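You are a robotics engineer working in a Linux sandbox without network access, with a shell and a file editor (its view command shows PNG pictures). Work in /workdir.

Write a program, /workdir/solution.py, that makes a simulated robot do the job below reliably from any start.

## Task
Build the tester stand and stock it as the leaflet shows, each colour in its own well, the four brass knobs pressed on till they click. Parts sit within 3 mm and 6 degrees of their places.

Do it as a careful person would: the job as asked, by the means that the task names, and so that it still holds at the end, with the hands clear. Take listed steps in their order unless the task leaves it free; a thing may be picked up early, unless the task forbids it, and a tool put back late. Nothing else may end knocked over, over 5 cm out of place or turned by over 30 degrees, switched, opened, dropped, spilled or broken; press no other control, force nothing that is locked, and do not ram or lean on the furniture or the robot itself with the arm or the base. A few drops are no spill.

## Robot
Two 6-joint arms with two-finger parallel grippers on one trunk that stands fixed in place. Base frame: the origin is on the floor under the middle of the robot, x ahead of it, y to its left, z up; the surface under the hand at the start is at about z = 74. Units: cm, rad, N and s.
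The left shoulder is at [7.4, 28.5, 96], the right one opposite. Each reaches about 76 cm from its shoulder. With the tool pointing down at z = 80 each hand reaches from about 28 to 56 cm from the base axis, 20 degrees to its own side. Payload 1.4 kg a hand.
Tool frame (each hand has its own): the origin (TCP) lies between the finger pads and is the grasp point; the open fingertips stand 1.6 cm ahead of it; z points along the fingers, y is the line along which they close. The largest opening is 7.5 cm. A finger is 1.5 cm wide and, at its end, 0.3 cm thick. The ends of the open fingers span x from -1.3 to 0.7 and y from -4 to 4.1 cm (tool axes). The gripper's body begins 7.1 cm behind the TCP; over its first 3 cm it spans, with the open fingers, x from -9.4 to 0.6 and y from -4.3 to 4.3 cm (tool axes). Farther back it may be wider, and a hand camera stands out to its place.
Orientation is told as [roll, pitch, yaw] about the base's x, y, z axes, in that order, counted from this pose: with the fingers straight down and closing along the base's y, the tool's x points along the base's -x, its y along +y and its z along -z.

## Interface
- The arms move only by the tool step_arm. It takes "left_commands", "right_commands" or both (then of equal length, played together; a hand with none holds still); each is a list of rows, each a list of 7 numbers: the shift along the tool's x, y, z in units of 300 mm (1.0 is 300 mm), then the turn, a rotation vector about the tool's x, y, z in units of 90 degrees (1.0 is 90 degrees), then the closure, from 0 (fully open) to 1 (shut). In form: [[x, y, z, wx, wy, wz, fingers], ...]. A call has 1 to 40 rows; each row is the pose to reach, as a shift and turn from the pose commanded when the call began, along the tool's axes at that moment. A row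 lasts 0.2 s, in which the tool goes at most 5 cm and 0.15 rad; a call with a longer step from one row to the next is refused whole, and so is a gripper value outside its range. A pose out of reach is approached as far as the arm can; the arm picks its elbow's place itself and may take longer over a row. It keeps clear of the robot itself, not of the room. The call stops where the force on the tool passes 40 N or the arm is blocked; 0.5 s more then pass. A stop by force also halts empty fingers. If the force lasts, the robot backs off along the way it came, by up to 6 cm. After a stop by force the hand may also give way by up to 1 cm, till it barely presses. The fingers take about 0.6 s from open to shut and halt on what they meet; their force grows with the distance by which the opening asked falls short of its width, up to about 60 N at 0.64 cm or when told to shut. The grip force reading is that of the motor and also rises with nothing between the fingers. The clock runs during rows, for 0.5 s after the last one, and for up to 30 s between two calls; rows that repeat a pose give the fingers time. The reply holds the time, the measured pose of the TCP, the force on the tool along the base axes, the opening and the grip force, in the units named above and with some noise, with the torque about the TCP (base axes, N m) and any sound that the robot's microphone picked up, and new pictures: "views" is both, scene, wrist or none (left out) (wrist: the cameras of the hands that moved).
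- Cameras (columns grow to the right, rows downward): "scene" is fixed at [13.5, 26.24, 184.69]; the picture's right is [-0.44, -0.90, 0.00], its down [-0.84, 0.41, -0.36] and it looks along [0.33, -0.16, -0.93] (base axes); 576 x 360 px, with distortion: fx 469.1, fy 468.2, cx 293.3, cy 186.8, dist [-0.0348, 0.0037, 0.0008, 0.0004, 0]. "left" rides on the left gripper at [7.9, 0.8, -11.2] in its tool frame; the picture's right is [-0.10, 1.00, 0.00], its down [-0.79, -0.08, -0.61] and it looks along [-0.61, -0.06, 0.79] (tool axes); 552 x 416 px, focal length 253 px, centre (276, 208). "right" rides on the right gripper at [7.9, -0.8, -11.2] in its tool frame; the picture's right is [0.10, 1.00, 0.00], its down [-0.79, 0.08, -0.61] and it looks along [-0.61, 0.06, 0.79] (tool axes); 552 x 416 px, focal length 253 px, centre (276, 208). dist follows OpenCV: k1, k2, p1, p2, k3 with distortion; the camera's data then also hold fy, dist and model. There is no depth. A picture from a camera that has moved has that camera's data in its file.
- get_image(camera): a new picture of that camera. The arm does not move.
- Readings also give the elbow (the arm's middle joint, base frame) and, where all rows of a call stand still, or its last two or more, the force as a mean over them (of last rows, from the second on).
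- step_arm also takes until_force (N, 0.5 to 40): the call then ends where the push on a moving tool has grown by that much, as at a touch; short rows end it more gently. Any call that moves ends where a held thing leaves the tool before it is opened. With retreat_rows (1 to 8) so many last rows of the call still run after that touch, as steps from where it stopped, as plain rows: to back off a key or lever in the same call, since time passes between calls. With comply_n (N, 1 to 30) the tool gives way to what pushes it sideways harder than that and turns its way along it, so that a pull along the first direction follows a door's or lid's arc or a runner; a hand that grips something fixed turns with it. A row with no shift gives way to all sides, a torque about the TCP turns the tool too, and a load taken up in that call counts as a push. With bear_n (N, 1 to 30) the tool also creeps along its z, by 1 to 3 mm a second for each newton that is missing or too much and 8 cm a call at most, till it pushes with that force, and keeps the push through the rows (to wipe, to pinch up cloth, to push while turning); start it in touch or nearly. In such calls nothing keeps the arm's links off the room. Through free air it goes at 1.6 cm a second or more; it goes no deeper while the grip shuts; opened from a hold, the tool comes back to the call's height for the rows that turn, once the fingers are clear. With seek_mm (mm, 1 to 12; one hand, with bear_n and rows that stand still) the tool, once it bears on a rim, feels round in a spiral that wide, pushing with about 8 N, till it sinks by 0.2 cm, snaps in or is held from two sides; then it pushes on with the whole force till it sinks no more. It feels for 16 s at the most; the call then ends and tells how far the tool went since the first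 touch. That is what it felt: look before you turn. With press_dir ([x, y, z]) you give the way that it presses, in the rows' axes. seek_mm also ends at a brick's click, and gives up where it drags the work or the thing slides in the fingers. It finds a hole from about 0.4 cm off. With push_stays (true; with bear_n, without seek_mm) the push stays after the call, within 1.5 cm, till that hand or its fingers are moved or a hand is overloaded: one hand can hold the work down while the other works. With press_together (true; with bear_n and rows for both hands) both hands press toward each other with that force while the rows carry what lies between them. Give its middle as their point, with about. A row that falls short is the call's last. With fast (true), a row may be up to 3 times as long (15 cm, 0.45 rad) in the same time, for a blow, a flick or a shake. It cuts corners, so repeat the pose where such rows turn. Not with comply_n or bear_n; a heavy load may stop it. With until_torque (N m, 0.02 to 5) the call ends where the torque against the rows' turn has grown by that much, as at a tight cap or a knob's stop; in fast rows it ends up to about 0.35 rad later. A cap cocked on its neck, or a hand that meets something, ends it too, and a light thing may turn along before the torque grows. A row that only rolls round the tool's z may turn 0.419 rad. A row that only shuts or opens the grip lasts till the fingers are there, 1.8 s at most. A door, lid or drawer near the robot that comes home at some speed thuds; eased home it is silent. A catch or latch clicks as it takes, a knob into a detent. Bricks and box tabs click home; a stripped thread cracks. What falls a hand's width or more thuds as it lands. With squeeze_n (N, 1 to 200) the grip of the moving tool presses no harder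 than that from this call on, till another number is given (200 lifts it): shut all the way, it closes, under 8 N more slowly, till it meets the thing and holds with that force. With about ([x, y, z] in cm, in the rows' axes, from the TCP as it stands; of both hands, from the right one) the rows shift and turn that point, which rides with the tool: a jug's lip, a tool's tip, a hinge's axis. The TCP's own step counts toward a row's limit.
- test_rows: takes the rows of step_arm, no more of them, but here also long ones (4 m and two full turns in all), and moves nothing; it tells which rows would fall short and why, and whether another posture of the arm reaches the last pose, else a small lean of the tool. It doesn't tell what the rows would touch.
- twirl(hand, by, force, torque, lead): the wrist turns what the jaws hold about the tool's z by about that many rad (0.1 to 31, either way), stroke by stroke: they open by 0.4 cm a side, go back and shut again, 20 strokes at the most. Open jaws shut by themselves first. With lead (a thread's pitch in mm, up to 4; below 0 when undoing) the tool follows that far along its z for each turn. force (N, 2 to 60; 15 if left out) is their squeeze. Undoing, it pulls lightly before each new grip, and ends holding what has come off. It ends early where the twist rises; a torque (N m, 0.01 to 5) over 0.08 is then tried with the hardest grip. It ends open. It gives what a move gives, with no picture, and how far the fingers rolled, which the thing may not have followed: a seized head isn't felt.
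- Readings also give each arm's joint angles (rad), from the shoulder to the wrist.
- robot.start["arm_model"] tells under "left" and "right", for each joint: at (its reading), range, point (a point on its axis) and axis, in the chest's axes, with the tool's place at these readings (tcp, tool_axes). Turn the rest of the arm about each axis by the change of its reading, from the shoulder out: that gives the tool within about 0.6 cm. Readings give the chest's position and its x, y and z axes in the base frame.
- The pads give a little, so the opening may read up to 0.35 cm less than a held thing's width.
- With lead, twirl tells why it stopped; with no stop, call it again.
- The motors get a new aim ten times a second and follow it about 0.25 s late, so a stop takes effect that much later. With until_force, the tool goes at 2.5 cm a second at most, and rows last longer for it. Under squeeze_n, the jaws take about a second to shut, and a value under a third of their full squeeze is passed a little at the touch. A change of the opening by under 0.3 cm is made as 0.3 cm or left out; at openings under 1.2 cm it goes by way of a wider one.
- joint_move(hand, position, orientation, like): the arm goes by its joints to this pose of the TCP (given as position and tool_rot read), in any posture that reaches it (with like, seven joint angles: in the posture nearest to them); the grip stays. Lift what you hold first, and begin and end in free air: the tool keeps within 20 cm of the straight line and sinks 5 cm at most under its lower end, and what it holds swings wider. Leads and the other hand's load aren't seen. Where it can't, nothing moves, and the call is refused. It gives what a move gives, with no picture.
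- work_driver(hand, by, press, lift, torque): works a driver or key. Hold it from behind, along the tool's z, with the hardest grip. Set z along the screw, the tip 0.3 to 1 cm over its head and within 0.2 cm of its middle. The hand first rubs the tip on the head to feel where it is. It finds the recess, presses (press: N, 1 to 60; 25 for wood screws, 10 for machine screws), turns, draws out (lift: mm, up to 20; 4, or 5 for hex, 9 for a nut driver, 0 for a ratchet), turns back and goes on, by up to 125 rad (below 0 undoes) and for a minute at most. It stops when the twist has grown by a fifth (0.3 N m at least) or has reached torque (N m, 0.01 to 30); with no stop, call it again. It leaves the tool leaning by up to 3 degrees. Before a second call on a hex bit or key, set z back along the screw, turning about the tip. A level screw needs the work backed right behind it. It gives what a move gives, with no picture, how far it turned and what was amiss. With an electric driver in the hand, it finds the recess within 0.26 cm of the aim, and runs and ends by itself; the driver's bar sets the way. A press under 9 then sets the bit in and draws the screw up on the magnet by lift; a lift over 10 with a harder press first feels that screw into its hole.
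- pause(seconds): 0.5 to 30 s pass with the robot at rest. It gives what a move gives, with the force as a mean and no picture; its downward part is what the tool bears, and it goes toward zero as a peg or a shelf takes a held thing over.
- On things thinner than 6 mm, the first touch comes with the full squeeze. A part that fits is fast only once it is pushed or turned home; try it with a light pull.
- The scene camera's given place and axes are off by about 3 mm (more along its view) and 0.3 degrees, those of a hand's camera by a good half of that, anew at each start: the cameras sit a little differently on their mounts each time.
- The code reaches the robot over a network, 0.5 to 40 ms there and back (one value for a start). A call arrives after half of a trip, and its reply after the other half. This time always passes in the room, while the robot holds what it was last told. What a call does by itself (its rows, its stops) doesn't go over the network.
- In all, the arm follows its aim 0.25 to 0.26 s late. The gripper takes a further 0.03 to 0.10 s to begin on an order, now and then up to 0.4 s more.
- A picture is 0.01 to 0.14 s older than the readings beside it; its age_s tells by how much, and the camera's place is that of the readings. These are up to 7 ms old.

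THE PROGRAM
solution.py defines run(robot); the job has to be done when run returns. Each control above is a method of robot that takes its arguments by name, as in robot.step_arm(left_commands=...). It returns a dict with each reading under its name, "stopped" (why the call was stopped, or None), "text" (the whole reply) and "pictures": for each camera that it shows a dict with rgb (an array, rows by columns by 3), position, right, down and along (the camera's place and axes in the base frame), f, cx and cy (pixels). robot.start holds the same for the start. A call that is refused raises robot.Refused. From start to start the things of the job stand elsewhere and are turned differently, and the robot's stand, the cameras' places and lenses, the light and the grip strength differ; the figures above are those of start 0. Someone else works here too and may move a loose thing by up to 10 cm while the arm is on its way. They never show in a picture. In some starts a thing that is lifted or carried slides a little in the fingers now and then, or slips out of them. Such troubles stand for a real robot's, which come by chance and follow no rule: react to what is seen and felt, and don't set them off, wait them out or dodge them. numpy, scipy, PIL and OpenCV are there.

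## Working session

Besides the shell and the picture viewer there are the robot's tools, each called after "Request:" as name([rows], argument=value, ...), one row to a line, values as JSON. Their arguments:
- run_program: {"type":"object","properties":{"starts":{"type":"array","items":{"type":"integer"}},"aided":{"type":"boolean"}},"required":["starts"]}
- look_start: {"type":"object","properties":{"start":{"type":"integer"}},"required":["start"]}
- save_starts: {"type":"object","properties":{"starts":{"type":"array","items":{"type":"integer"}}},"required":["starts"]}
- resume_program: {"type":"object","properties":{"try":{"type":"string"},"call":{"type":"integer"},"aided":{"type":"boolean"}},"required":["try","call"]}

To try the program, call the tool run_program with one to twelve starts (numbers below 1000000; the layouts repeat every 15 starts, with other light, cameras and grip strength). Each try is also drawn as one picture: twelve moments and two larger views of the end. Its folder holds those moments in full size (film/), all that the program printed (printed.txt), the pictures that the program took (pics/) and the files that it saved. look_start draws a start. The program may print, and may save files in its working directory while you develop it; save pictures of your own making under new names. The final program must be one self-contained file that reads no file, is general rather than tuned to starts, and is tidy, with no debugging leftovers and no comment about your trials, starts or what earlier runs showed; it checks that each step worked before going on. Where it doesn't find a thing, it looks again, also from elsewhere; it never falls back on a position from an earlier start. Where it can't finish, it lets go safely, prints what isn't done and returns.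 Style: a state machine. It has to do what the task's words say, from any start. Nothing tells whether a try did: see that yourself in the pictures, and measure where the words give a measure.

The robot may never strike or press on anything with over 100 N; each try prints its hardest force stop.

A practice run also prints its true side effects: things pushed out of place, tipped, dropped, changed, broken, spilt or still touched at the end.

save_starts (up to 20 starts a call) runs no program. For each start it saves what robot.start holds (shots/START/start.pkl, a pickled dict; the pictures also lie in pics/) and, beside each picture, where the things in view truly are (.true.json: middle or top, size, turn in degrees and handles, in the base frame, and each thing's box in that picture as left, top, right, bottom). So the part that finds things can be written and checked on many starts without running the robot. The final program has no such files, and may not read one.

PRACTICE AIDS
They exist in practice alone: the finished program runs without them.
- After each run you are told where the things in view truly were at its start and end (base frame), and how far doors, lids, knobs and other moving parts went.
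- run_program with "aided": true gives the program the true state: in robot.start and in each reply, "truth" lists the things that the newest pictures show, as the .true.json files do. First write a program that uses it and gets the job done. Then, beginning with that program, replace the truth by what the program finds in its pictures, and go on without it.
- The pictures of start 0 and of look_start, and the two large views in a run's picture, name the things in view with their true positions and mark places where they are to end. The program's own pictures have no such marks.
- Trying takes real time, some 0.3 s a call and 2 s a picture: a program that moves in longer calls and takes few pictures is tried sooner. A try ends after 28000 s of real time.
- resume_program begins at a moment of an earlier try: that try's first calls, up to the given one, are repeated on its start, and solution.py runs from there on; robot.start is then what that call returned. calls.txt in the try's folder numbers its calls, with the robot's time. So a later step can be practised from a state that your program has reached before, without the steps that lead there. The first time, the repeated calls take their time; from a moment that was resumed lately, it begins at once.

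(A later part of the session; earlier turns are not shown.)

View /workdir/tmp/m.png

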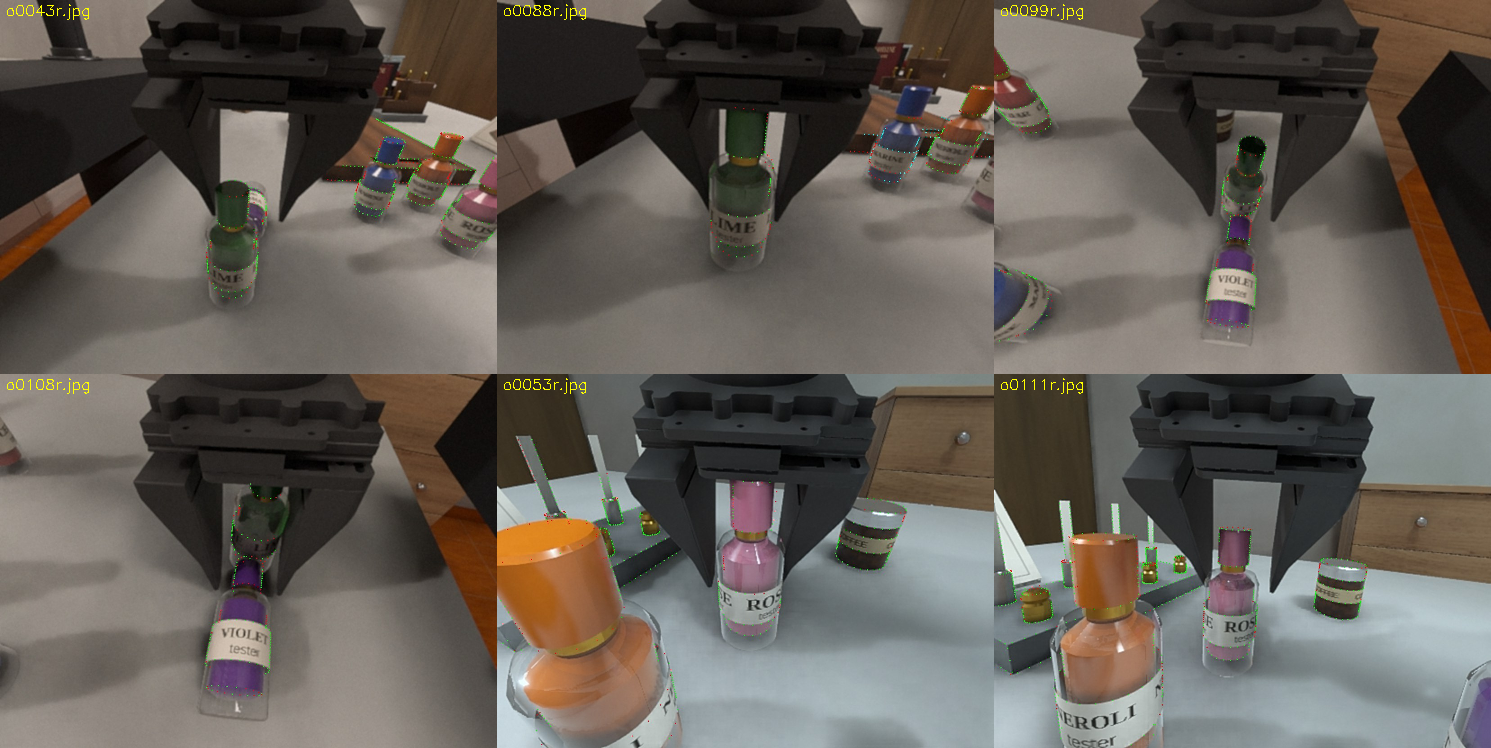

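```bash
cd /workdir && ls src dev tmp | head -150 && wc -l src/*.py && cat src/50_plan.py
```

```text
dev:
B.py
F.sh
L.sh
R.py
S.py
appstat.py
arm1.py
base0.py
build.py
crop.py
fin.py
hooks.py
ins.py
ins2.py
kin.py
lm.py
lx.py
meas.py
mis.py
mk.sh
mont.py
old_vision.py
ov.py
sub.py
truecam.py
vis0.py
xarm.py

src:
10_geom.py
20_kin.py
30_shapes.py
32_parts.py
35_belief.py
40_vision.py
50_plan.py
55_scene.py
57_steps.py
60_arm.py
90_job.py

tmp:
a.png
a.txt
a1.py
a2.py
a3.py
a4.py
a5.py
a6.py
a7.py
a8.py
aa1.py
aa2.py
aa3.py
aa4.py
aa5.py
b.png
b.py
b.txt
b1.py
b2.py
bc.py
board.py
board2.py
c.png
cal.pkl
cal1.py
cal2.py
cal3.py
cal4.py
cal5.py
calA.pkl
calB.pkl
cams007.pkl
cams5.pkl
camsL.pkl
camsR.pkl
camsR2.pkl
col.py
common.py
dry.py
dry2.py
e1.py
e2.py
e3.py
e_fall.py
e_touch.py
ed1.py
ed10.py
ed11.py
ed2.py
ed3.py
ed4.py
ed5.py
ed6.py
ed7.py
ed8.py
ed9.py
err1.py
err2.py
errD.pkl
fg.py
find1.py
g1.py
gr.py
j1.py
j2.py
j3.py
k.py
k2.py
lay.py
lay0.pkl
lay1.pkl
lay10.pkl
lay11.pkl
lay12.pkl
lay13.pkl
lay14.pkl
lay2.pkl
lay2.py
lay3.pkl
lay4.pkl
lay5.pkl
lay6.pkl
lay7.pkl
lay8.pkl
lay9.pkl
lf.py
lf2.py
ly1.py
ly2.py
ly3.py
ly4.py
ly5.py
ly6.py
ly6a.pkl
ly6b.pkl
ly7.py
ly8.py
m.png
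m0.png
m1.png
m1.py
m2.png
m2.py
m3.png
m3.py
m4.py
   115 src/10_geom.py
    71 src/20_kin.py
    97 src/30_shapes.py
    74 src/32_parts.py
   189 src/35_belief.py
   269 src/40_vision.py
   215 src/50_plan.py
   192 src/55_scene.py
   186 src/57_steps.py
   304 src/60_arm.py
   482 src/90_job.py
  2194 total


# ---------------------------------------------------------------- room for the hand

PINCH = np.array([0.0, 0.0, 0.7])
LINK_RADIUS = 4.2


def finger_spheres():
    """Along the ridges of a finger whose inner face is y = 0: rows of centre and radius."""
    z = np.array([1.35, 1.0, 0.6, 0.2, -0.3, -0.9, -1.6, -2.3, -3.0, -3.8, -4.6, -5.4, -6.2])
    radius = np.interp(-z, (-1.35, 1.6, 6.2), (0.15, 0.25, 0.4))
    thick = np.interp(-z, (-1.35, 1.6, 5.2), (0.3, 0.7, 2.4))
    far = np.interp(-z, (-1.5, 1.6, 3.8, 6.2), (-0.7, -3.1, -5.0, -9.2))
    ridges = [(0.65 - radius, thick - radius), (far + radius, radius), ((0.65 + far) / 2, thick - radius)]
    heel = np.c_[far + radius, thick - radius, z, radius][z <= -3]
    return np.vstack([np.c_[x, y, z, radius] for x, y in ridges] + [heel])


FINGER_SPHERES = finger_spheres()
BODY_SPHERES = np.vstack([np.c_[lattice(np.linspace(-8.5, -0.3, 4), np.linspace(-3.5, 3.5, 4), -8.1), np.ones(16)],
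                          [(-4.4, 0, -12, 4.4), (-4.4, 0, -16.6, 4.2), (8.9, 0, -12.3, 2.6), (5.2, 0, -13, 1.5), (2, 0, -13, 1.5)]])


def hand_spheres(width):
    finger = FINGER_SPHERES + (0, width / 2, 0, 0)
    return np.vstack([finger, finger * (1, -1, 1, 1), BODY_SPHERES])


def link_spheres(side, q):
    """Centres along the forearm and the wrist's link."""
    points = linkage(side, q)[1]
    share = np.array([0.0, 0.25, 0.5, 0.75, 1.0])[:, None]
    return points[..., 2:3, :] * (1 - share) + points[..., 3:4, :] * share


def clearance(centres, radii, things, cap=3.0):
    """For each row of spheres, the least gap to the things, up to cap."""
    gaps = np.full(centres.shape[:2], float(cap))
    low, high = (centres - radii[:, None]).min((0, 1)) - cap, (centres + radii[:, None]).max((0, 1)) + cap
    for thing in things:
        shape, pose = thing.shape, thing.pose
        middle, size = apply(pose, shape.middle), norm(shape.high - shape.low) / 2
        if (middle + size < low).any() or (middle - size > high).any():
            continue
        own = apply(inv(pose), centres)
        near = np.maximum(shape.low - own, own - shape.high).max(-1) - radii < gaps
        if near.any():
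            gaps[near] = np.minimum(gaps[near], shape.distance(own[near]) - np.broadcast_to(radii, near.shape)[near])
    return gaps.min(1)


def sweep(arm, start, end):
    """Roughly how far the hand goes between two sets of joints."""
    ends = apply(arm.pose_at(np.array([start, end])), [(0, 0, 0), (9, 0, -12), (-9, 0, -7)])
    return max(norm(ends[1] - ends[0], axis=1).max(), 22 * np.abs(end - start).max())


def route(arm, goal, things):
    """Stops on a way to the goal that soon gains room from the things at both ends and keeps it in between."""
    def samples(start, end):
        return np.linspace(start, end, int(sweep(arm, start, end) / 1.5) + 2)

    def side_steps(q):
        pose = arm.pose_at(q)
        back = (SHOULDER[arm.side] - pose[:3, 3]) * (1, 1, 0)
        moves = [up * UP + away * back / norm(back) for up in (0, 3, 7, 12, 18) for away in (0, 4, 9, 16)]
        stops = arm.joints_for(frame(p=np.array(moves)) @ pose)
        return [q] + [stop for stop in stops[1:] if joint_room(stop) > 0]

    def shortfall(path):
        tips = arm.pose_at(path)[:, :3, 3]
        wanted = np.minimum(first + 0.25 * norm(tips - tips[0], axis=1), last + 0.25 * norm(tips - tips[-1], axis=1))
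        gaps = arm.clearance(path, things, other_at=arm.other.q)
        return (np.minimum(wanted, 2.8) - gaps).max() if gaps.min() > min(first, last, 0.7) - 0.1 else np.inf

    first, last = arm.clearance(np.array([arm.q, goal]), things, other_at=arm.other.q) - 0.1
    leaving, arriving = side_steps(arm.q), side_steps(goal)
    ways = [(sweep(arm, arm.q, a) + sweep(arm, a, b) + sweep(arm, b, goal) + 3 * bool(i) + 3 * bool(k), i, k)
            for i, a in enumerate(leaving) for k, b in enumerate(arriving)]
    best, least = None, np.inf
    for _, i, k in sorted(ways)[:150]:
        stops = [arm.q] + leaving[i:i + bool(i)] + arriving[k:k + bool(k)] + [goal]
        short = shortfall(np.vstack([samples(a, b) for a, b in zip(stops, stops[1:])]))
        if short < least - 0.1:
            best, least = stops, short
        if least < 0.1:
            break
    if least > 1.5:
        raise NoWay(f"no clear way for the {arm.side} arm")
    return best


def viewpoint(arm, points, yaw, slope, distance, things, other_at=()):
    """Joints from which the camera sees the points, as nearly as may be from the given bearing, slope and distance.

    They keep clear of the other arm, also at the joints that it is yet to take.
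    """
    middle = points.mean(0)
    turn, tilt, scale = grid(np.arange(-60, 61, 12), (-20, -10, 0, 10, 20), (0.85, 1, 1.2, 1.45))
    poses = tool_pose(np.zeros(3), yaw + rad(turn), rad(66 - slope - tilt))
    in_tool = apply(arm.camera.place, np.outer(scale * distance, (0, -0.24, 0.97)))
    poses[:, :3, 3] = middle - (poses[:, :3, :3] @ in_tool[:, :, None])[..., 0]
    q = arm.joints_for(poses)
    costs = (turn / 25) ** 2 + (tilt / 15) ** 2 + (np.log(scale) / 0.2) ** 2 + 0.5 * q[:, 4] ** 2
    usable = np.flatnonzero(joint_room(q) > 0.1)
    others = [arm.other.q, *other_at]
    theirs, sizes = arm.other.spheres(others[-1], arm.other.width, False)
    best, least = None, np.inf
    for i in usable[np.argsort(costs[usable])]:
        if costs[i] > least:
            break
        if min(arm.gap_to_other(q[i:i + 1], joints)[0] for joints in others) < 2.0 or arm.clearance(q[i:i + 1], things, cap=4)[0] < 3.5:
            continue
        eye = (poses[i] @ arm.camera.place)[:3, 3]
        rays = np.linspace(points, eye, 16)[1:]
        hidden = (norm(rays[:, :, None] - theirs[sizes > 0.9], axis=-1) < sizes[sizes > 0.9] + 0.5).any((0, 2))
        for thing in things:
            hidden |= thing.shape.hides(apply(inv(thing.pose), points), apply(inv(thing.pose), eye))
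        if costs[i] + 8 * hidden.mean() < least:
            best, least = q[i], costs[i] + 8 * hidden.mean()
    return best


def way_out(T):
    """The direction in which an open hand leaves a grasp: between straight up and back along the fingers."""
    way = UP - T[..., :3, 2]
    return way / norm(way, axis=-1, keepdims=True)


def backed(T, distance):
    return frame(p=distance * way_out(T)) @ T


class Grip:
    """The ways to hold one kind of thing: pinch points and tool angles in the thing's axes.

    size is its width between the pads, and stand_off how far the open hand backs away to be clear of it.
    stands tells whether it stays upright on the bare table. If it topples when dropped, fallen is the grip for it then.
    """

    FALLEN_PITCHES = (-68, -60, -55, -50, -45, 50, 55, 60, 65, 75, 90, 100, 110, 120)

    def __init__(self, shape, points, yaws, pitches, size, opening, squeeze,
                 weight=0, stand_off=4.5, balance=None, round_thing=False, stands=True, topples=False):
        self.size, self.opening, self.squeeze, self.weight, self.stand_off = size, opening, squeeze, weight, stand_off
        self.round, self.stands = round_thing, stands
        self.fallen = Grip(shape, np.add(points, 0.2 * UP), yaws, self.FALLEN_PITCHES, size, opening, squeeze, round_thing=True) if topples else None
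        self.spins = frame(rot_z(rad(np.arange(-180, 180, 7.5) if round_thing else np.zeros(1))))
        index, yaw, pitch = grid(range(len(points)), yaws, pitches)
        at = np.array(points, float)[index.astype(int)]
        poses = tool_pose(at, rad(yaw), rad(pitch)) @ frame(p=-PINCH)
        lever = 0 if balance is None else norm(at[:, :2] - balance, axis=1)
        costs = ((pitch - 15) / 40) ** 2 + (lever / 3.5) ** 2
        free = [(shape.distance(centres) - BODY_SPHERES[:, 3]).min() > 1 for centres in apply(poses, BODY_SPHERES[:, :3])]
        self.poses, self.costs = poses[free], costs[free]


def awkwardness(arm, poses, lift, grip, things=None):
    """A cost for working at each tool pose: seeing between the fingers, rising by lift and backing away with the fingers open."""
    stages = [shift(z=lift) @ poses, backed(poses, grip.stand_off)]
    if things is not None:
        stages += [shift(z=0.4) @ poses, backed(poses, 2.0)]
    joints = [arm.joints_for(T) for T in stages]
    room = np.min([joint_room(q) for q in joints], 0)
    _, _, elbow, _, bend, roll = np.moveaxis(joints[0], -1, 0)
    costs = 3 * np.maximum(1 - room / 0.3, 0) ** 2 + 10 * np.maximum(1.1 - elbow, 0) ** 2 + 0.5 * bend ** 2 + 0.1 * roll ** 2
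    costs[room < 0.03] = np.inf
    usable = np.isfinite(costs)
    if things is not None and usable.any():
        gap = np.min([arm.clearance(q[usable], things, grip.opening, load=False, cap=1.2) for q in joints], 0)
        sight = apply(poses[usable], np.linspace(arm.camera.place[:3, 3], PINCH, 18)[1:-3])
        costs[usable] += np.where(gap > 0.05, 6 * np.maximum(1 - gap / 0.8, 0) ** 2, np.inf)
        costs[usable] += 2 * np.clip(1 - clearance(sight, np.zeros(14), things, cap=0.7) / 0.7, 0, 1)
    return costs


class Grasp:
    """An arm's best way to hold a thing at several sites, each the thing's pose, how far it is lifted and what is around."""

    def __init__(self, arm, thing, sites):
        grip = thing.grip.fallen if thing.fallen else thing.grip
        total, spins = grip.costs.copy(), []
        for pose, lift, things in sites:
            live = np.isfinite(total)
            costs = np.full((len(total), len(grip.spins)), np.inf)
            costs[live] = awkwardness(arm, (pose @ grip.spins)[None] @ grip.poses[live, None], lift, grip, things)
            total += costs.min(1)
            spins.append(costs.argmin(1))
        best = total.argmin()
        self.arm, self.thing, self.cost = arm, thing, total[best]
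        self.holds = [grip.spins[spin[best]] @ grip.poses[best] for spin in spins]


def best_grasp(arms, thing, sites):
    return min((Grasp(arm, thing, sites) for arm in arms), key=lambda grasp: grasp.cost)


PANEL_GRIP = Grip(PANEL, [*lattice((1.2, 2.2, 3.4), 0, (6.5, 7.6)), *lattice((-4, -2.5, -1), 0, 3.2)], 0, range(5, 75, 5),
                  size=1.2, opening=2.6, squeeze=45, weight=0.6, stand_off=5.5, balance=(0.9, 0))
PLAIN_GRIP = Grip(PLAIN_SHELF, lattice(0, (-2, 0, 2, 4), 1.3), (-90, 90), range(-35, 50, 5),
                  size=5.0, opening=6.8, squeeze=50, weight=1.2, balance=(0, 0))
SLOTTED_GRIP = Grip(SLOTTED_SHELF, lattice(0, (-2, 0, 2, 4), 1.3), (-90, 90), range(-35, 50, 5),
                    size=5.6, opening=7.4, squeeze=50, weight=1.3, balance=(0, 0))
BOARD_GRIP = Grip(BOARD, lattice(0, (0, 2, 3.5, 5, 6.3), (10.5, 9)), -90, range(10, 90, 5),
                  size=0.4, opening=3.6, squeeze=60, weight=0.5, stand_off=5.5, balance=(0, 0), stands=False)
KNOB_GRIP = Grip(KNOB, [(0, 0, 1.3)], 0, range(10, 60, 5), size=1.36, opening=3.0, squeeze=45, weight=0.1, round_thing=True)
HOLDER_GRIP = Grip(HOLDER, [(0, 0, 2.6)], range(-60, 61, 10), range(10, 60, 5),
                   size=1.2, opening=2.6, squeeze=25, weight=0.1, stand_off=6.5, stands=False)
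TESTER_GRIP = Grip(tester_bottle("red"), [(0, 0, 7.3)], 0, range(10, 65, 5),
                   size=1.7, opening=3.8, squeeze=30, weight=0.5, round_thing=True, topples=True)
JAR_GRIP = Grip(JAR, [(0, 0, 3.4)], 0, range(10, 60, 5), size=4.15, opening=6.2, squeeze=30, weight=0.7, round_thing=True, topples=True)
BASE_GRIP = Grip(BASE, [(FRONT_ROW_X, 13.05, BASE_TOP + 0.4)], 0, range(5, 55, 5), size=3.95, opening=5.4, squeeze=60)
RACK_GRIP = Grip(RACK, lattice((-4.6, -3.4, -2.0), np.mean(POCKET_YS) - 0.12, RACK_TOP + 0.1), 0, range(10, 58, 3),
                 size=4.1, opening=4.85, squeeze=60)
```

```bash
cd /workdir && cat src/55_scene.py src/57_steps.py
```

```text
# ---------------------------------------------------------------- the things on the table

INKS = {"green": (0.25, 0.43, 0.25), "orange": (0.7, 0.42, 0.25), "blue": (0.19, 0.27, 0.52),
        "pink": (0.72, 0.46, 0.55), "purple": (0.29, 0.2, 0.4), "red": (0.52, 0.19, 0.19)}


def sliding(pose, distance, degrees):
    """The spread of a thing that slides and turns on the table."""
    to_own = adjoint(frame(pose[:3, :3].T))
    return to_own @ spreads((distance, distance, 0), (0, 0, degrees)) @ to_own.T


def on_table(pose):
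    return flat(*pose[:2, 3], yaw_of(pose))


class Seat:
    """A place on a carrier (None for the table), and how deep a thing goes into it."""

    way_in = np.zeros(3)

    def __init__(self, carrier, place, depth=0.0):
        self.carrier, self.place, self.depth = carrier, place, depth

    @property
    def pose(self):
        return self.place if self.carrier is None else self.carrier.pose @ self.place

    @property
    def guides(self):
        """The things that have to be seen to know where the seat is."""
        return [self.carrier] if self.carrier else []


class ShelfSeat(Seat):
    """A pair of pins, wherever the panels stand in their slots. The shelf comes in from the front, clear of the step behind."""

    way_in = np.array([-1.3, 0, 0])

    def __init__(self, base, panels, pin, hole_x):
        self.carrier, self.panels, self.pin, self.hole_x, self.depth = base, panels, pin, hole_x, PIN

    @property
    def place(self):
        right, left = (apply(panel.place, (self.pin[0], 0, self.pin[1])) for panel in self.panels)
        across = left - right
        return frame(rot_z(np.arctan2(-across[0], across[1])), (left + right) / 2) @ shift(-self.hole_x)

    @property
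    def guides(self):
        return self.panels


class Scene:
    def __init__(self, belief):
        self.belief, self.things = belief, []
        self.base = self.add("base", BASE, BASE_GRIP)
        self.rack = self.add("rack", RACK, RACK_GRIP)
        self.panels = [self.add("side panel", PANEL, PANEL_GRIP, Seat(self.rack, shift(0, y, 0.6), 1.4)) for y in POCKET_YS]
        self.board = self.add("name board", BOARD, BOARD_GRIP, Seat(self.rack, shift(-1.5, 4.2, 0.4), 1.6))
        self.upper = self.add("slotted shelf", SLOTTED_SHELF, SLOTTED_GRIP)
        self.lower = self.add("plain shelf", PLAIN_SHELF, PLAIN_GRIP)
        self.tray = self.add("tray", TRAY)
        self.knobs = [self.add("knob", KNOB, KNOB_GRIP, Seat(self.tray, shift(-2.2, y, TRAY_TOP), 0.6)) for y in TRAY_YS]
        self.holders = [self.add("blotter holder", HOLDER, HOLDER_GRIP, Seat(self.tray, shift(2.2, y, 0.6), PEG)) for y in TRAY_YS]
        self.easel = self.add("easel", EASEL)
        self.leaflet = self.add("leaflet", LEAFLET).put(self.easel, shift(z=0.55) @ frame(rot_y(rad(30))), spreads(0, 0))
        self.testers = {colour: self.add(f"{colour} tester", tester_bottle(colour), TESTER_GRIP) for colour in INKS}
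        self.jar = self.add("jar", JAR, JAR_GRIP)
        self.structure = [*self.panels, self.lower, self.upper]

    def add(self, name, shape, grip=None, seat=None):
        thing = Thing(self.belief, name, shape, grip)
        self.things.append(thing)
        if seat:
            thing.put(seat.carrier, seat.place, SEATED).seat = seat
        return thing

    def group(self, first, without=()):
        """A thing and all that rests on it."""
        return [first] + [t for part in self.things if part.carrier is first and part not in without for t in self.group(part, without)]

    def known(self, without=()):
        return [t for t in self.things if t.known and t not in without]

    def roots(self):
        return [t for t in self.things if t.carrier is None]

    def missing(self):
        return [t for t in self.roots() if not t.known]

    def room_around(self, thing, poses):
        """The gap between the thing, were it at each of the poses, and all that doesn't rest on it."""
        low, high = thing.shape.low, thing.shape.high
        xs, ys = (np.linspace(a, b, int((b - a) / 2) + 3) for a, b in zip(low[:2], high[:2]))
        points = apply(poses, lattice(xs, ys, np.arange(0, high[2], 1.5) + 0.7))
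        return clearance(points, np.zeros(points.shape[1]), self.known(without=self.group(thing)))

    def free_spots(self, thing, side, posture=np.eye(4)):
        """Poses for a thing on one side of the table, with room all round."""
        turns = range(-180, 180, 30) if thing.grip.round else (-30, -15, 0, 15, 30)
        poses = flat(*grid(range(30, 58, 3), MIRROR[side] * np.arange(5, 45, 3), rad(turns))) @ posture
        return poses[self.room_around(thing, poses) > 2.9]

    def sightings(self, picture, thing):
        """Places where the picture may show the thing, each with its slack. One that has been seen before may have fallen over."""
        def all_over(step, yaws):
            return flat(*grid(np.arange(21, 68 if small else 80, step), np.arange(-62, 58, step), rad(yaws)))

        small = thing.shape.high[:2].max() < 3
        searches = [(all_over(0.5, 0), 0.3, 3) if small else (all_over(1, range(-48, 49, 6)), 0.6, 3)]
        if thing.may_fall and thing.home is not None:
            searches.append((all_over(1, range(0, 360, 15)) @ thing.shape.lying, 0.5, 6))
        return [(place, sliding(place, cm, degrees))
                for places, cm, degrees in searches for place in likely_places(picture, self.group(thing), places)]

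    def find(self, picture, thing):
        """Searches the picture for a thing anywhere on the table; True if it is there."""
        before = thing.place
        thing.put(None, flat(0, 0), spreads(0, 0))
        best, best_merit = None, 0
        for place, slack in self.sightings(picture, thing):
            thing.place = place
            if self.room_around(thing, place[None])[0] < -0.65:
                continue
            fit = Fit(picture, self.group(thing), self.known(), slack).run()
            unmistakable = fit.count > 200 and fit.share > 0.93
            tint = max(fit.tint() or 0, 0.4 * unmistakable)
            if thing.fallen:  # Its colours show less truly, so its edges have to be the plainer.
                tint = 0.45 * (tint > 0.18 and fit.share > 0.74 and fit.count > 75)
            merit = (fit.share + tint - thing.shape.crisp - 0.45) * fit.count
            if fit.count > 0.2 * len(fit.edges) + 30 and fit.share > thing.shape.crisp and tint > 0.35 and merit > best_merit:
                best, best_merit = (place, fit), merit
        if best is None:
            thing.place = before
            if thing.known:
                thing.loosen(sliding(before, 0.5, 2))
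            return False
        thing.place = best[0]
        best[1].accept(sliding(thing.place, 4, 15))
        thing.seat, thing.home = None, thing.home if thing.shoved else thing.pose
        return True

    def slacks(self, thing):
        """How far the thing may have gone unnoticed: as a rule, and after each kind of mishap."""
        if thing.carrier is None:
            return sliding(thing.pose, 0.02, 0.08), sliding(thing.pose, 0.6, 3)
        if isinstance(thing.carrier, Thing):
            return spreads(0.005, 0.02), spreads(0.05, 1.0) if thing.settled else spreads(0.25, 2.5)
        return thing.slip(0.02, 0.2), spreads((0.04, 0.04, 0.6), 0.5), thing.slip(0.08, 5)

    def observe(self, picture, group, needed):
        """Fits a group to the picture: True if it is there, False if it plainly isn't, None if that can't be told."""
        crisp = group[0].shape.crisp
        usual, *mishaps = (Fit(picture, group, self.known(), slack) for slack in self.slacks(group[0]))
        if usual.count < (min(20, len(group[0].shape.edges) / 4) if needed else 40):
            return None
        best = usual.run()
        doubt = 0.85 if isinstance(group[0].carrier, Limb) else crisp - (0.07 if needed else 0.2)
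        if usual.surprise > 4.5 or usual.share < doubt:
            mishap = max((fit.run() for fit in mishaps), key=lambda fit: fit.share - 0.02 * fit.surprise)
            if usual.surprise > 4.5 or mishap.share > max(usual.share + 0.12 + 3 / max(usual.count, 1), crisp - 0.07):
                best = mishap
        if best.surprise < 4.5 and best.share > crisp - (0.18 if needed and best is usual and not group[0].may_fall else 0.07):
            best.accept()
            return True
        return False if best.share < crisp - 0.25 or (best.tint() or 1) < 0.15 else None

    def study(self, picture, needed=()):
        """Corrects the camera and all things in sight, the needed ones each by itself. Returns the verdict on each."""
        roots = [t for t in self.roots() if t.known]
        parts = [t for t in needed if t.carrier is not None]
        verdicts = {}
        for thing in roots + parts:
            verdicts[thing] = self.observe(picture, self.group(thing, parts), thing in needed)
            if verdicts[thing] is False and thing.carrier is None:
                verdicts[thing] = self.find(picture, thing)
        return verdicts

    def read_plan(self, picture):
        """The testers in the order of the leaflet's plan, or None unless its colours are plain to see."""
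        fit = Fit(picture, [self.leaflet], self.known(), spreads(0.1, 0.3)).run()
        dots = np.array([*PLAN_DOTS, BLANK_PAPER])
        pixels = picture.pixels(apply(fit.relative, dots[:, None] + lattice(0, (-0.08, 0, 0.08), (-0.08, 0, 0.08))))
        if not picture.shows(pixels).all() or not fit.unhidden(dots, fit.solids).all():
            return None
        colours = picture.colour[picture.index(pixels)].mean(1)
        misses = norm(chroma(colours[:-1] / colours[-1])[:, None] - chroma(np.array(list(INKS.values()))), axis=2)
        rows, order = linear_sum_assignment(misses ** 2)
        return [self.testers[list(INKS)[i]] for i in order] if misses[rows, order].max() < 0.13 else None


# ---------------------------------------------------------------- the steps, and making them possible

LIFT, EASY_ENOUGH, SHOVE_COST = 1.0, 3.0, 2.0
MAY_STAY_CM, MAY_STAY_TURN = 4.2, rad(26)


class Step:
    """Putting one thing into its seat. With a stopover it may change hands there; an interim step only parks it."""

    def __init__(self, thing, seat, stopover=None, clicks=False, interim=False):
        self.thing, self.seat, self.stopover, self.clicks, self.interim = thing, seat, stopover, clicks, interim

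    @property
    def sites(self):
        depth = self.thing.seat.depth if self.thing.seat else 0.0
        return [(self.thing.pose, depth + LIFT), (self.seat.pose, self.seat.depth + LIFT)]

    def error(self):
        """How far the thing is from its seat, in cm and degrees; a round thing may face any way."""
        off = inv(self.seat.pose) @ self.thing.pose
        return norm(off[:3, 3]), np.degrees(tilt_of(off) if self.thing.grip.round else norm(rotvec(off[:3, :3])))

    @property
    def done(self):
        return self.thing.settled and self.thing.seat is self.seat

    def seated(self):
        if not (self.thing.known and self.seat.carrier.known):
            return False
        distance, degrees = self.error()
        return distance < 0.35 and degrees < 5.5


def leaflet_steps(scene, testers):
    base, (right, left) = scene.base, scene.panels
    left_slot, right_slot = (Seat(base, shift(SLOT_X, y, BASE_TOP - PANEL_DEPTH), PANEL_DEPTH) for y in SIDE_YS)
    pins = [Seat(panel, shift(x, 0, z + SHELF_TOP), PIN - SHELF_TOP) for x, z in PINS[::-1] for panel in (left, right)]
    wells = [Seat(shelf, shift(x, y, SHELF_TOP - WELL_DEPTH), WELL_DEPTH)
             for shelf, x in ((scene.upper, UPPER_WELL_X), (scene.lower, 0)) for y in WELL_YS]
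    holes = [Seat(base, shift(FRONT_ROW_X, y, BASE_TOP - PEG), PEG) for y in HOLDER_YS]
    return [Step(right, right_slot, stopover=left_slot), Step(left, left_slot),
            Step(scene.lower, ShelfSeat(base, scene.panels, PINS[0], 0)),
            Step(scene.upper, ShelfSeat(base, scene.panels, PINS[1], UPPER_HOLE_X)),
            *(Step(knob, pin, clicks=True) for knob, pin in zip(scene.knobs, pins)),
            Step(scene.board, Seat(scene.upper, shift(BOARD_SLOT_X, 0, SHELF_TOP - BOARD_DEPTH), BOARD_DEPTH)),
            *map(Step, testers, wells), *map(Step, scene.holders, holes),
            Step(scene.jar, Seat(base, shift(FRONT_ROW_X, JAR_Y, BASE_TOP - JAR_DEPTH), JAR_DEPTH))]


def grasp_for(arms, scene, step):
    return best_grasp(arms, step.thing, [(*site, scene.known(without=[step.thing])) for site in step.sites])


def righting_grasp(arms, scene, thing):
    """A grasp of a fallen thing that lets it be stood up; failing that, any grasp."""
    site = shift(z=-0.55) @ thing.pose, LIFT, scene.known(without=[thing])
    best = min((Grasp(arm, thing, [site, (flat(*arm.middle[:2]), LIFT, [])]) for arm in arms), key=lambda grasp: grasp.cost)
    return best if best.cost < 8 else best_grasp(arms, thing, [site])


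def resting_place(arm, scene, origin):
    """The handiest seat for the load, where it came from or on a free spot, and the cost of working there.

    A fallen thing that can't be stood up in this grasp is laid down again where a better grasp has room.
    """
    thing, grip, things, fallen = arm.load, arm.load.grip, scene.known(without=[arm.load]), on_its_side(origin.pose)
    postures = [np.eye(4)] * grip.stands + [thing.shape.lying] * int(fallen)
    seats = [origin] + [Seat(None, pose) for posture in postures for pose in scene.free_spots(thing, arm.side, posture)]
    poses = np.array([seat.pose for seat in seats])
    costs = awkwardness(arm, poses @ inv(thing.place), origin.depth + LIFT, grip, things)
    extra = norm((poses - thing.pose)[:, :2, 3], axis=1) / 10 + [5 * bool(seat.depth) for seat in seats]
    if fallen:
        better = grip.fallen.poses[grip.fallen.costs.argmin()]
        extra += np.where(on_its_side(poses), 4 + awkwardness(arm, poses @ better, LIFT, grip, things), 0)
    best = np.argmin(costs + extra)
    return seats[best], costs[best]


def astray(thing, poses, share=1.0):
    """Whether the thing would be too far from where it was found to be left there."""
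    off = inv(thing.home) @ poses
    return (norm(off[..., :2, 3], axis=-1) > share * MAY_STAY_CM) | (np.abs(yaw_of(off)) > share * MAY_STAY_TURN)


def slide(start, end, shares):
    """Poses on the table between two others."""
    shares = np.asarray(shares)[..., None]
    turn = wrap(yaw_of(end) - yaw_of(start))
    return frame(rot_z(yaw_of(start) + shares[..., 0] * turn), start[..., :3, 3] * (1 - shares) + end[..., :3, 3] * shares)


class Shove:
    """Sliding something over the table to a new pose."""

    def __init__(self, arms, scene, thing, pose):
        self.thing, self.pose = thing, pose
        sites = [(thing.pose, 0.4, scene.known(without=[thing])), (pose, 0.4, scene.known(without=scene.group(thing)))]
        self.grasp = best_grasp(arms, thing, sites)


def crowding(scene, poses):
    """A cost for the base at each pose: the finished stand would be in the way of a hand that has yet to pull the rack."""
    rack = scene.rack
    if len(scene.group(rack)) == 1 and not astray(rack, rack.pose):
        return np.zeros(len(poses))
    hold = rack.pose @ tool_pose((-2, np.mean(POCKET_YS), RACK_TOP), 0, rad(42))
    pulls = (0, 0 if rack.shoved else -3)
    centres = apply(inv(poses), np.vstack([apply(shift(x) @ hold, BODY_SPHERES[:, :3]) for x in pulls]))
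    gaps = STAND.distance(centres.reshape(-1, 3)).reshape(len(poses), len(pulls), -1) - BODY_SPHERES[:, 3]
    return 3 * np.clip(1 - gaps.min((1, 2)) / 2.0, 0, 2)


def shove_choices(arms, scene, thing):
    """Poses to which a thing on the table might be slid, the present one first, and the cost of each."""
    if thing.grip is None or thing.grip.round:
        return thing.pose[None], np.zeros(1)
    dx, dy, turn = grid((0, 2, -2, -3.8, -6.5, -10), (0, -1.5, 1.5, -3.5, 3.5, 6.5), (0, -6, 6, -14, 14, -24, 24, -38, 38))
    poses = flat(thing.pose[0, 3] + dx, thing.pose[1, 3] + dy, yaw_of(thing.pose) + rad(turn))
    room = np.minimum(*(scene.room_around(thing, slide(thing.pose, poses, np.full(len(poses), share))) for share in (0.5, 1)))
    costs = SHOVE_COST + np.hypot(dx, dy) / 8 + np.abs(turn) / (20 if thing is scene.base else 50)
    if thing in (scene.base, scene.rack):
        costs += (4 if thing is scene.base else 1.5) * SHOVE_COST * astray(thing, poses)
    if thing is scene.base:
        costs += crowding(scene, poses)
    holds, others = thing.grip.poses, scene.known(without=[thing])
    costs += np.min([awkwardness(arm, thing.pose @ holds, 0.4, thing.grip, others)
                     + awkwardness(arm, poses[:, None] @ holds, 0.4, thing.grip) for arm in arms], (0, 2))
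    costs[0] = 0
    free = (room >= min(1.5, room[0])) & np.isfinite(costs)
    return poses[free], costs[free]


def helpful_shove(arms, scene, step, present_cost):
    """A shove of the part, of what it stands in or of the base that makes the step worth the while; or None."""
    def cost_with(places):
        before = [root.place for root in roots]
        for root, place in zip(roots, places):
            root.place = place
        cost = grasp_for(arms, scene, step).cost
        for root, place in zip(roots, before):
            root.place = place
        return cost

    grip, ends = step.thing.grip, (step.thing.root, step.seat.carrier.root)
    roots = list(dict.fromkeys(ends))
    choices = [shove_choices(arms, scene, root) for root in roots]
    holds = grip.spins[::4, None] @ grip.poses
    tables = [[price[:, None] + sum(awkwardness(arm, (poses @ inv(root.pose) @ pose)[:, None, None] @ holds, lift, grip).min(1)
                                    for end, (pose, lift) in zip(ends, step.sites) if end is root)
               for root, (poses, price) in zip(roots, choices)] for arm in arms]
    for _ in range(60):
        totals = np.array([grip.costs + sum(table.min(0) for table in own) for own in tables])
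        arm, hold = np.unravel_index(totals.argmin(), totals.shape)
        picks = [table[:, hold].argmin() for table in tables[arm]]
        if not totals[arm, hold] < present_cost:
            break
        if not any(picks):
            tables[arm][0][0, hold] = np.inf
            continue
        which = np.flatnonzero(picks)[0]
        shove = Shove(arms, scene, roots[which], choices[which][0][picks[which]])
        if shove.grasp.cost < 6 and cost_with([poses[pick] for (poses, _), pick in zip(choices, picks)]) < min(present_cost - SHOVE_COST, 8):
            return shove
        for own in tables:
            own[which][picks[which]] = np.inf
    return None


def clearing_shove(arms, scene):
    """A shove of the base that makes room for a hand at the rack; or None."""
    poses, costs = shove_choices(arms, scene, scene.base)
    crowded = crowding(scene, poses)
    for i in sorted(np.flatnonzero(crowded < crowded[0] - 1), key=costs.__getitem__)[:20]:
        shove = Shove(arms, scene, scene.base, poses[i])
        if shove.grasp.cost < 6:
            return shove
    return None


def shove_back(arms, scene, thing):
    """The easiest shove that takes a thing back near to where it was found; or None."""
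    shoves = [Shove(arms, scene, thing, pose) for pose in slide(thing.pose, thing.home, np.linspace(0.2, 1, 9))
              if not astray(thing, pose, 0.8) and scene.room_around(thing, pose[None])[0] > 0.3]
    return min((shove for shove in shoves if np.isfinite(shove.grasp.cost)), key=lambda shove: shove.grasp.cost, default=None)
```

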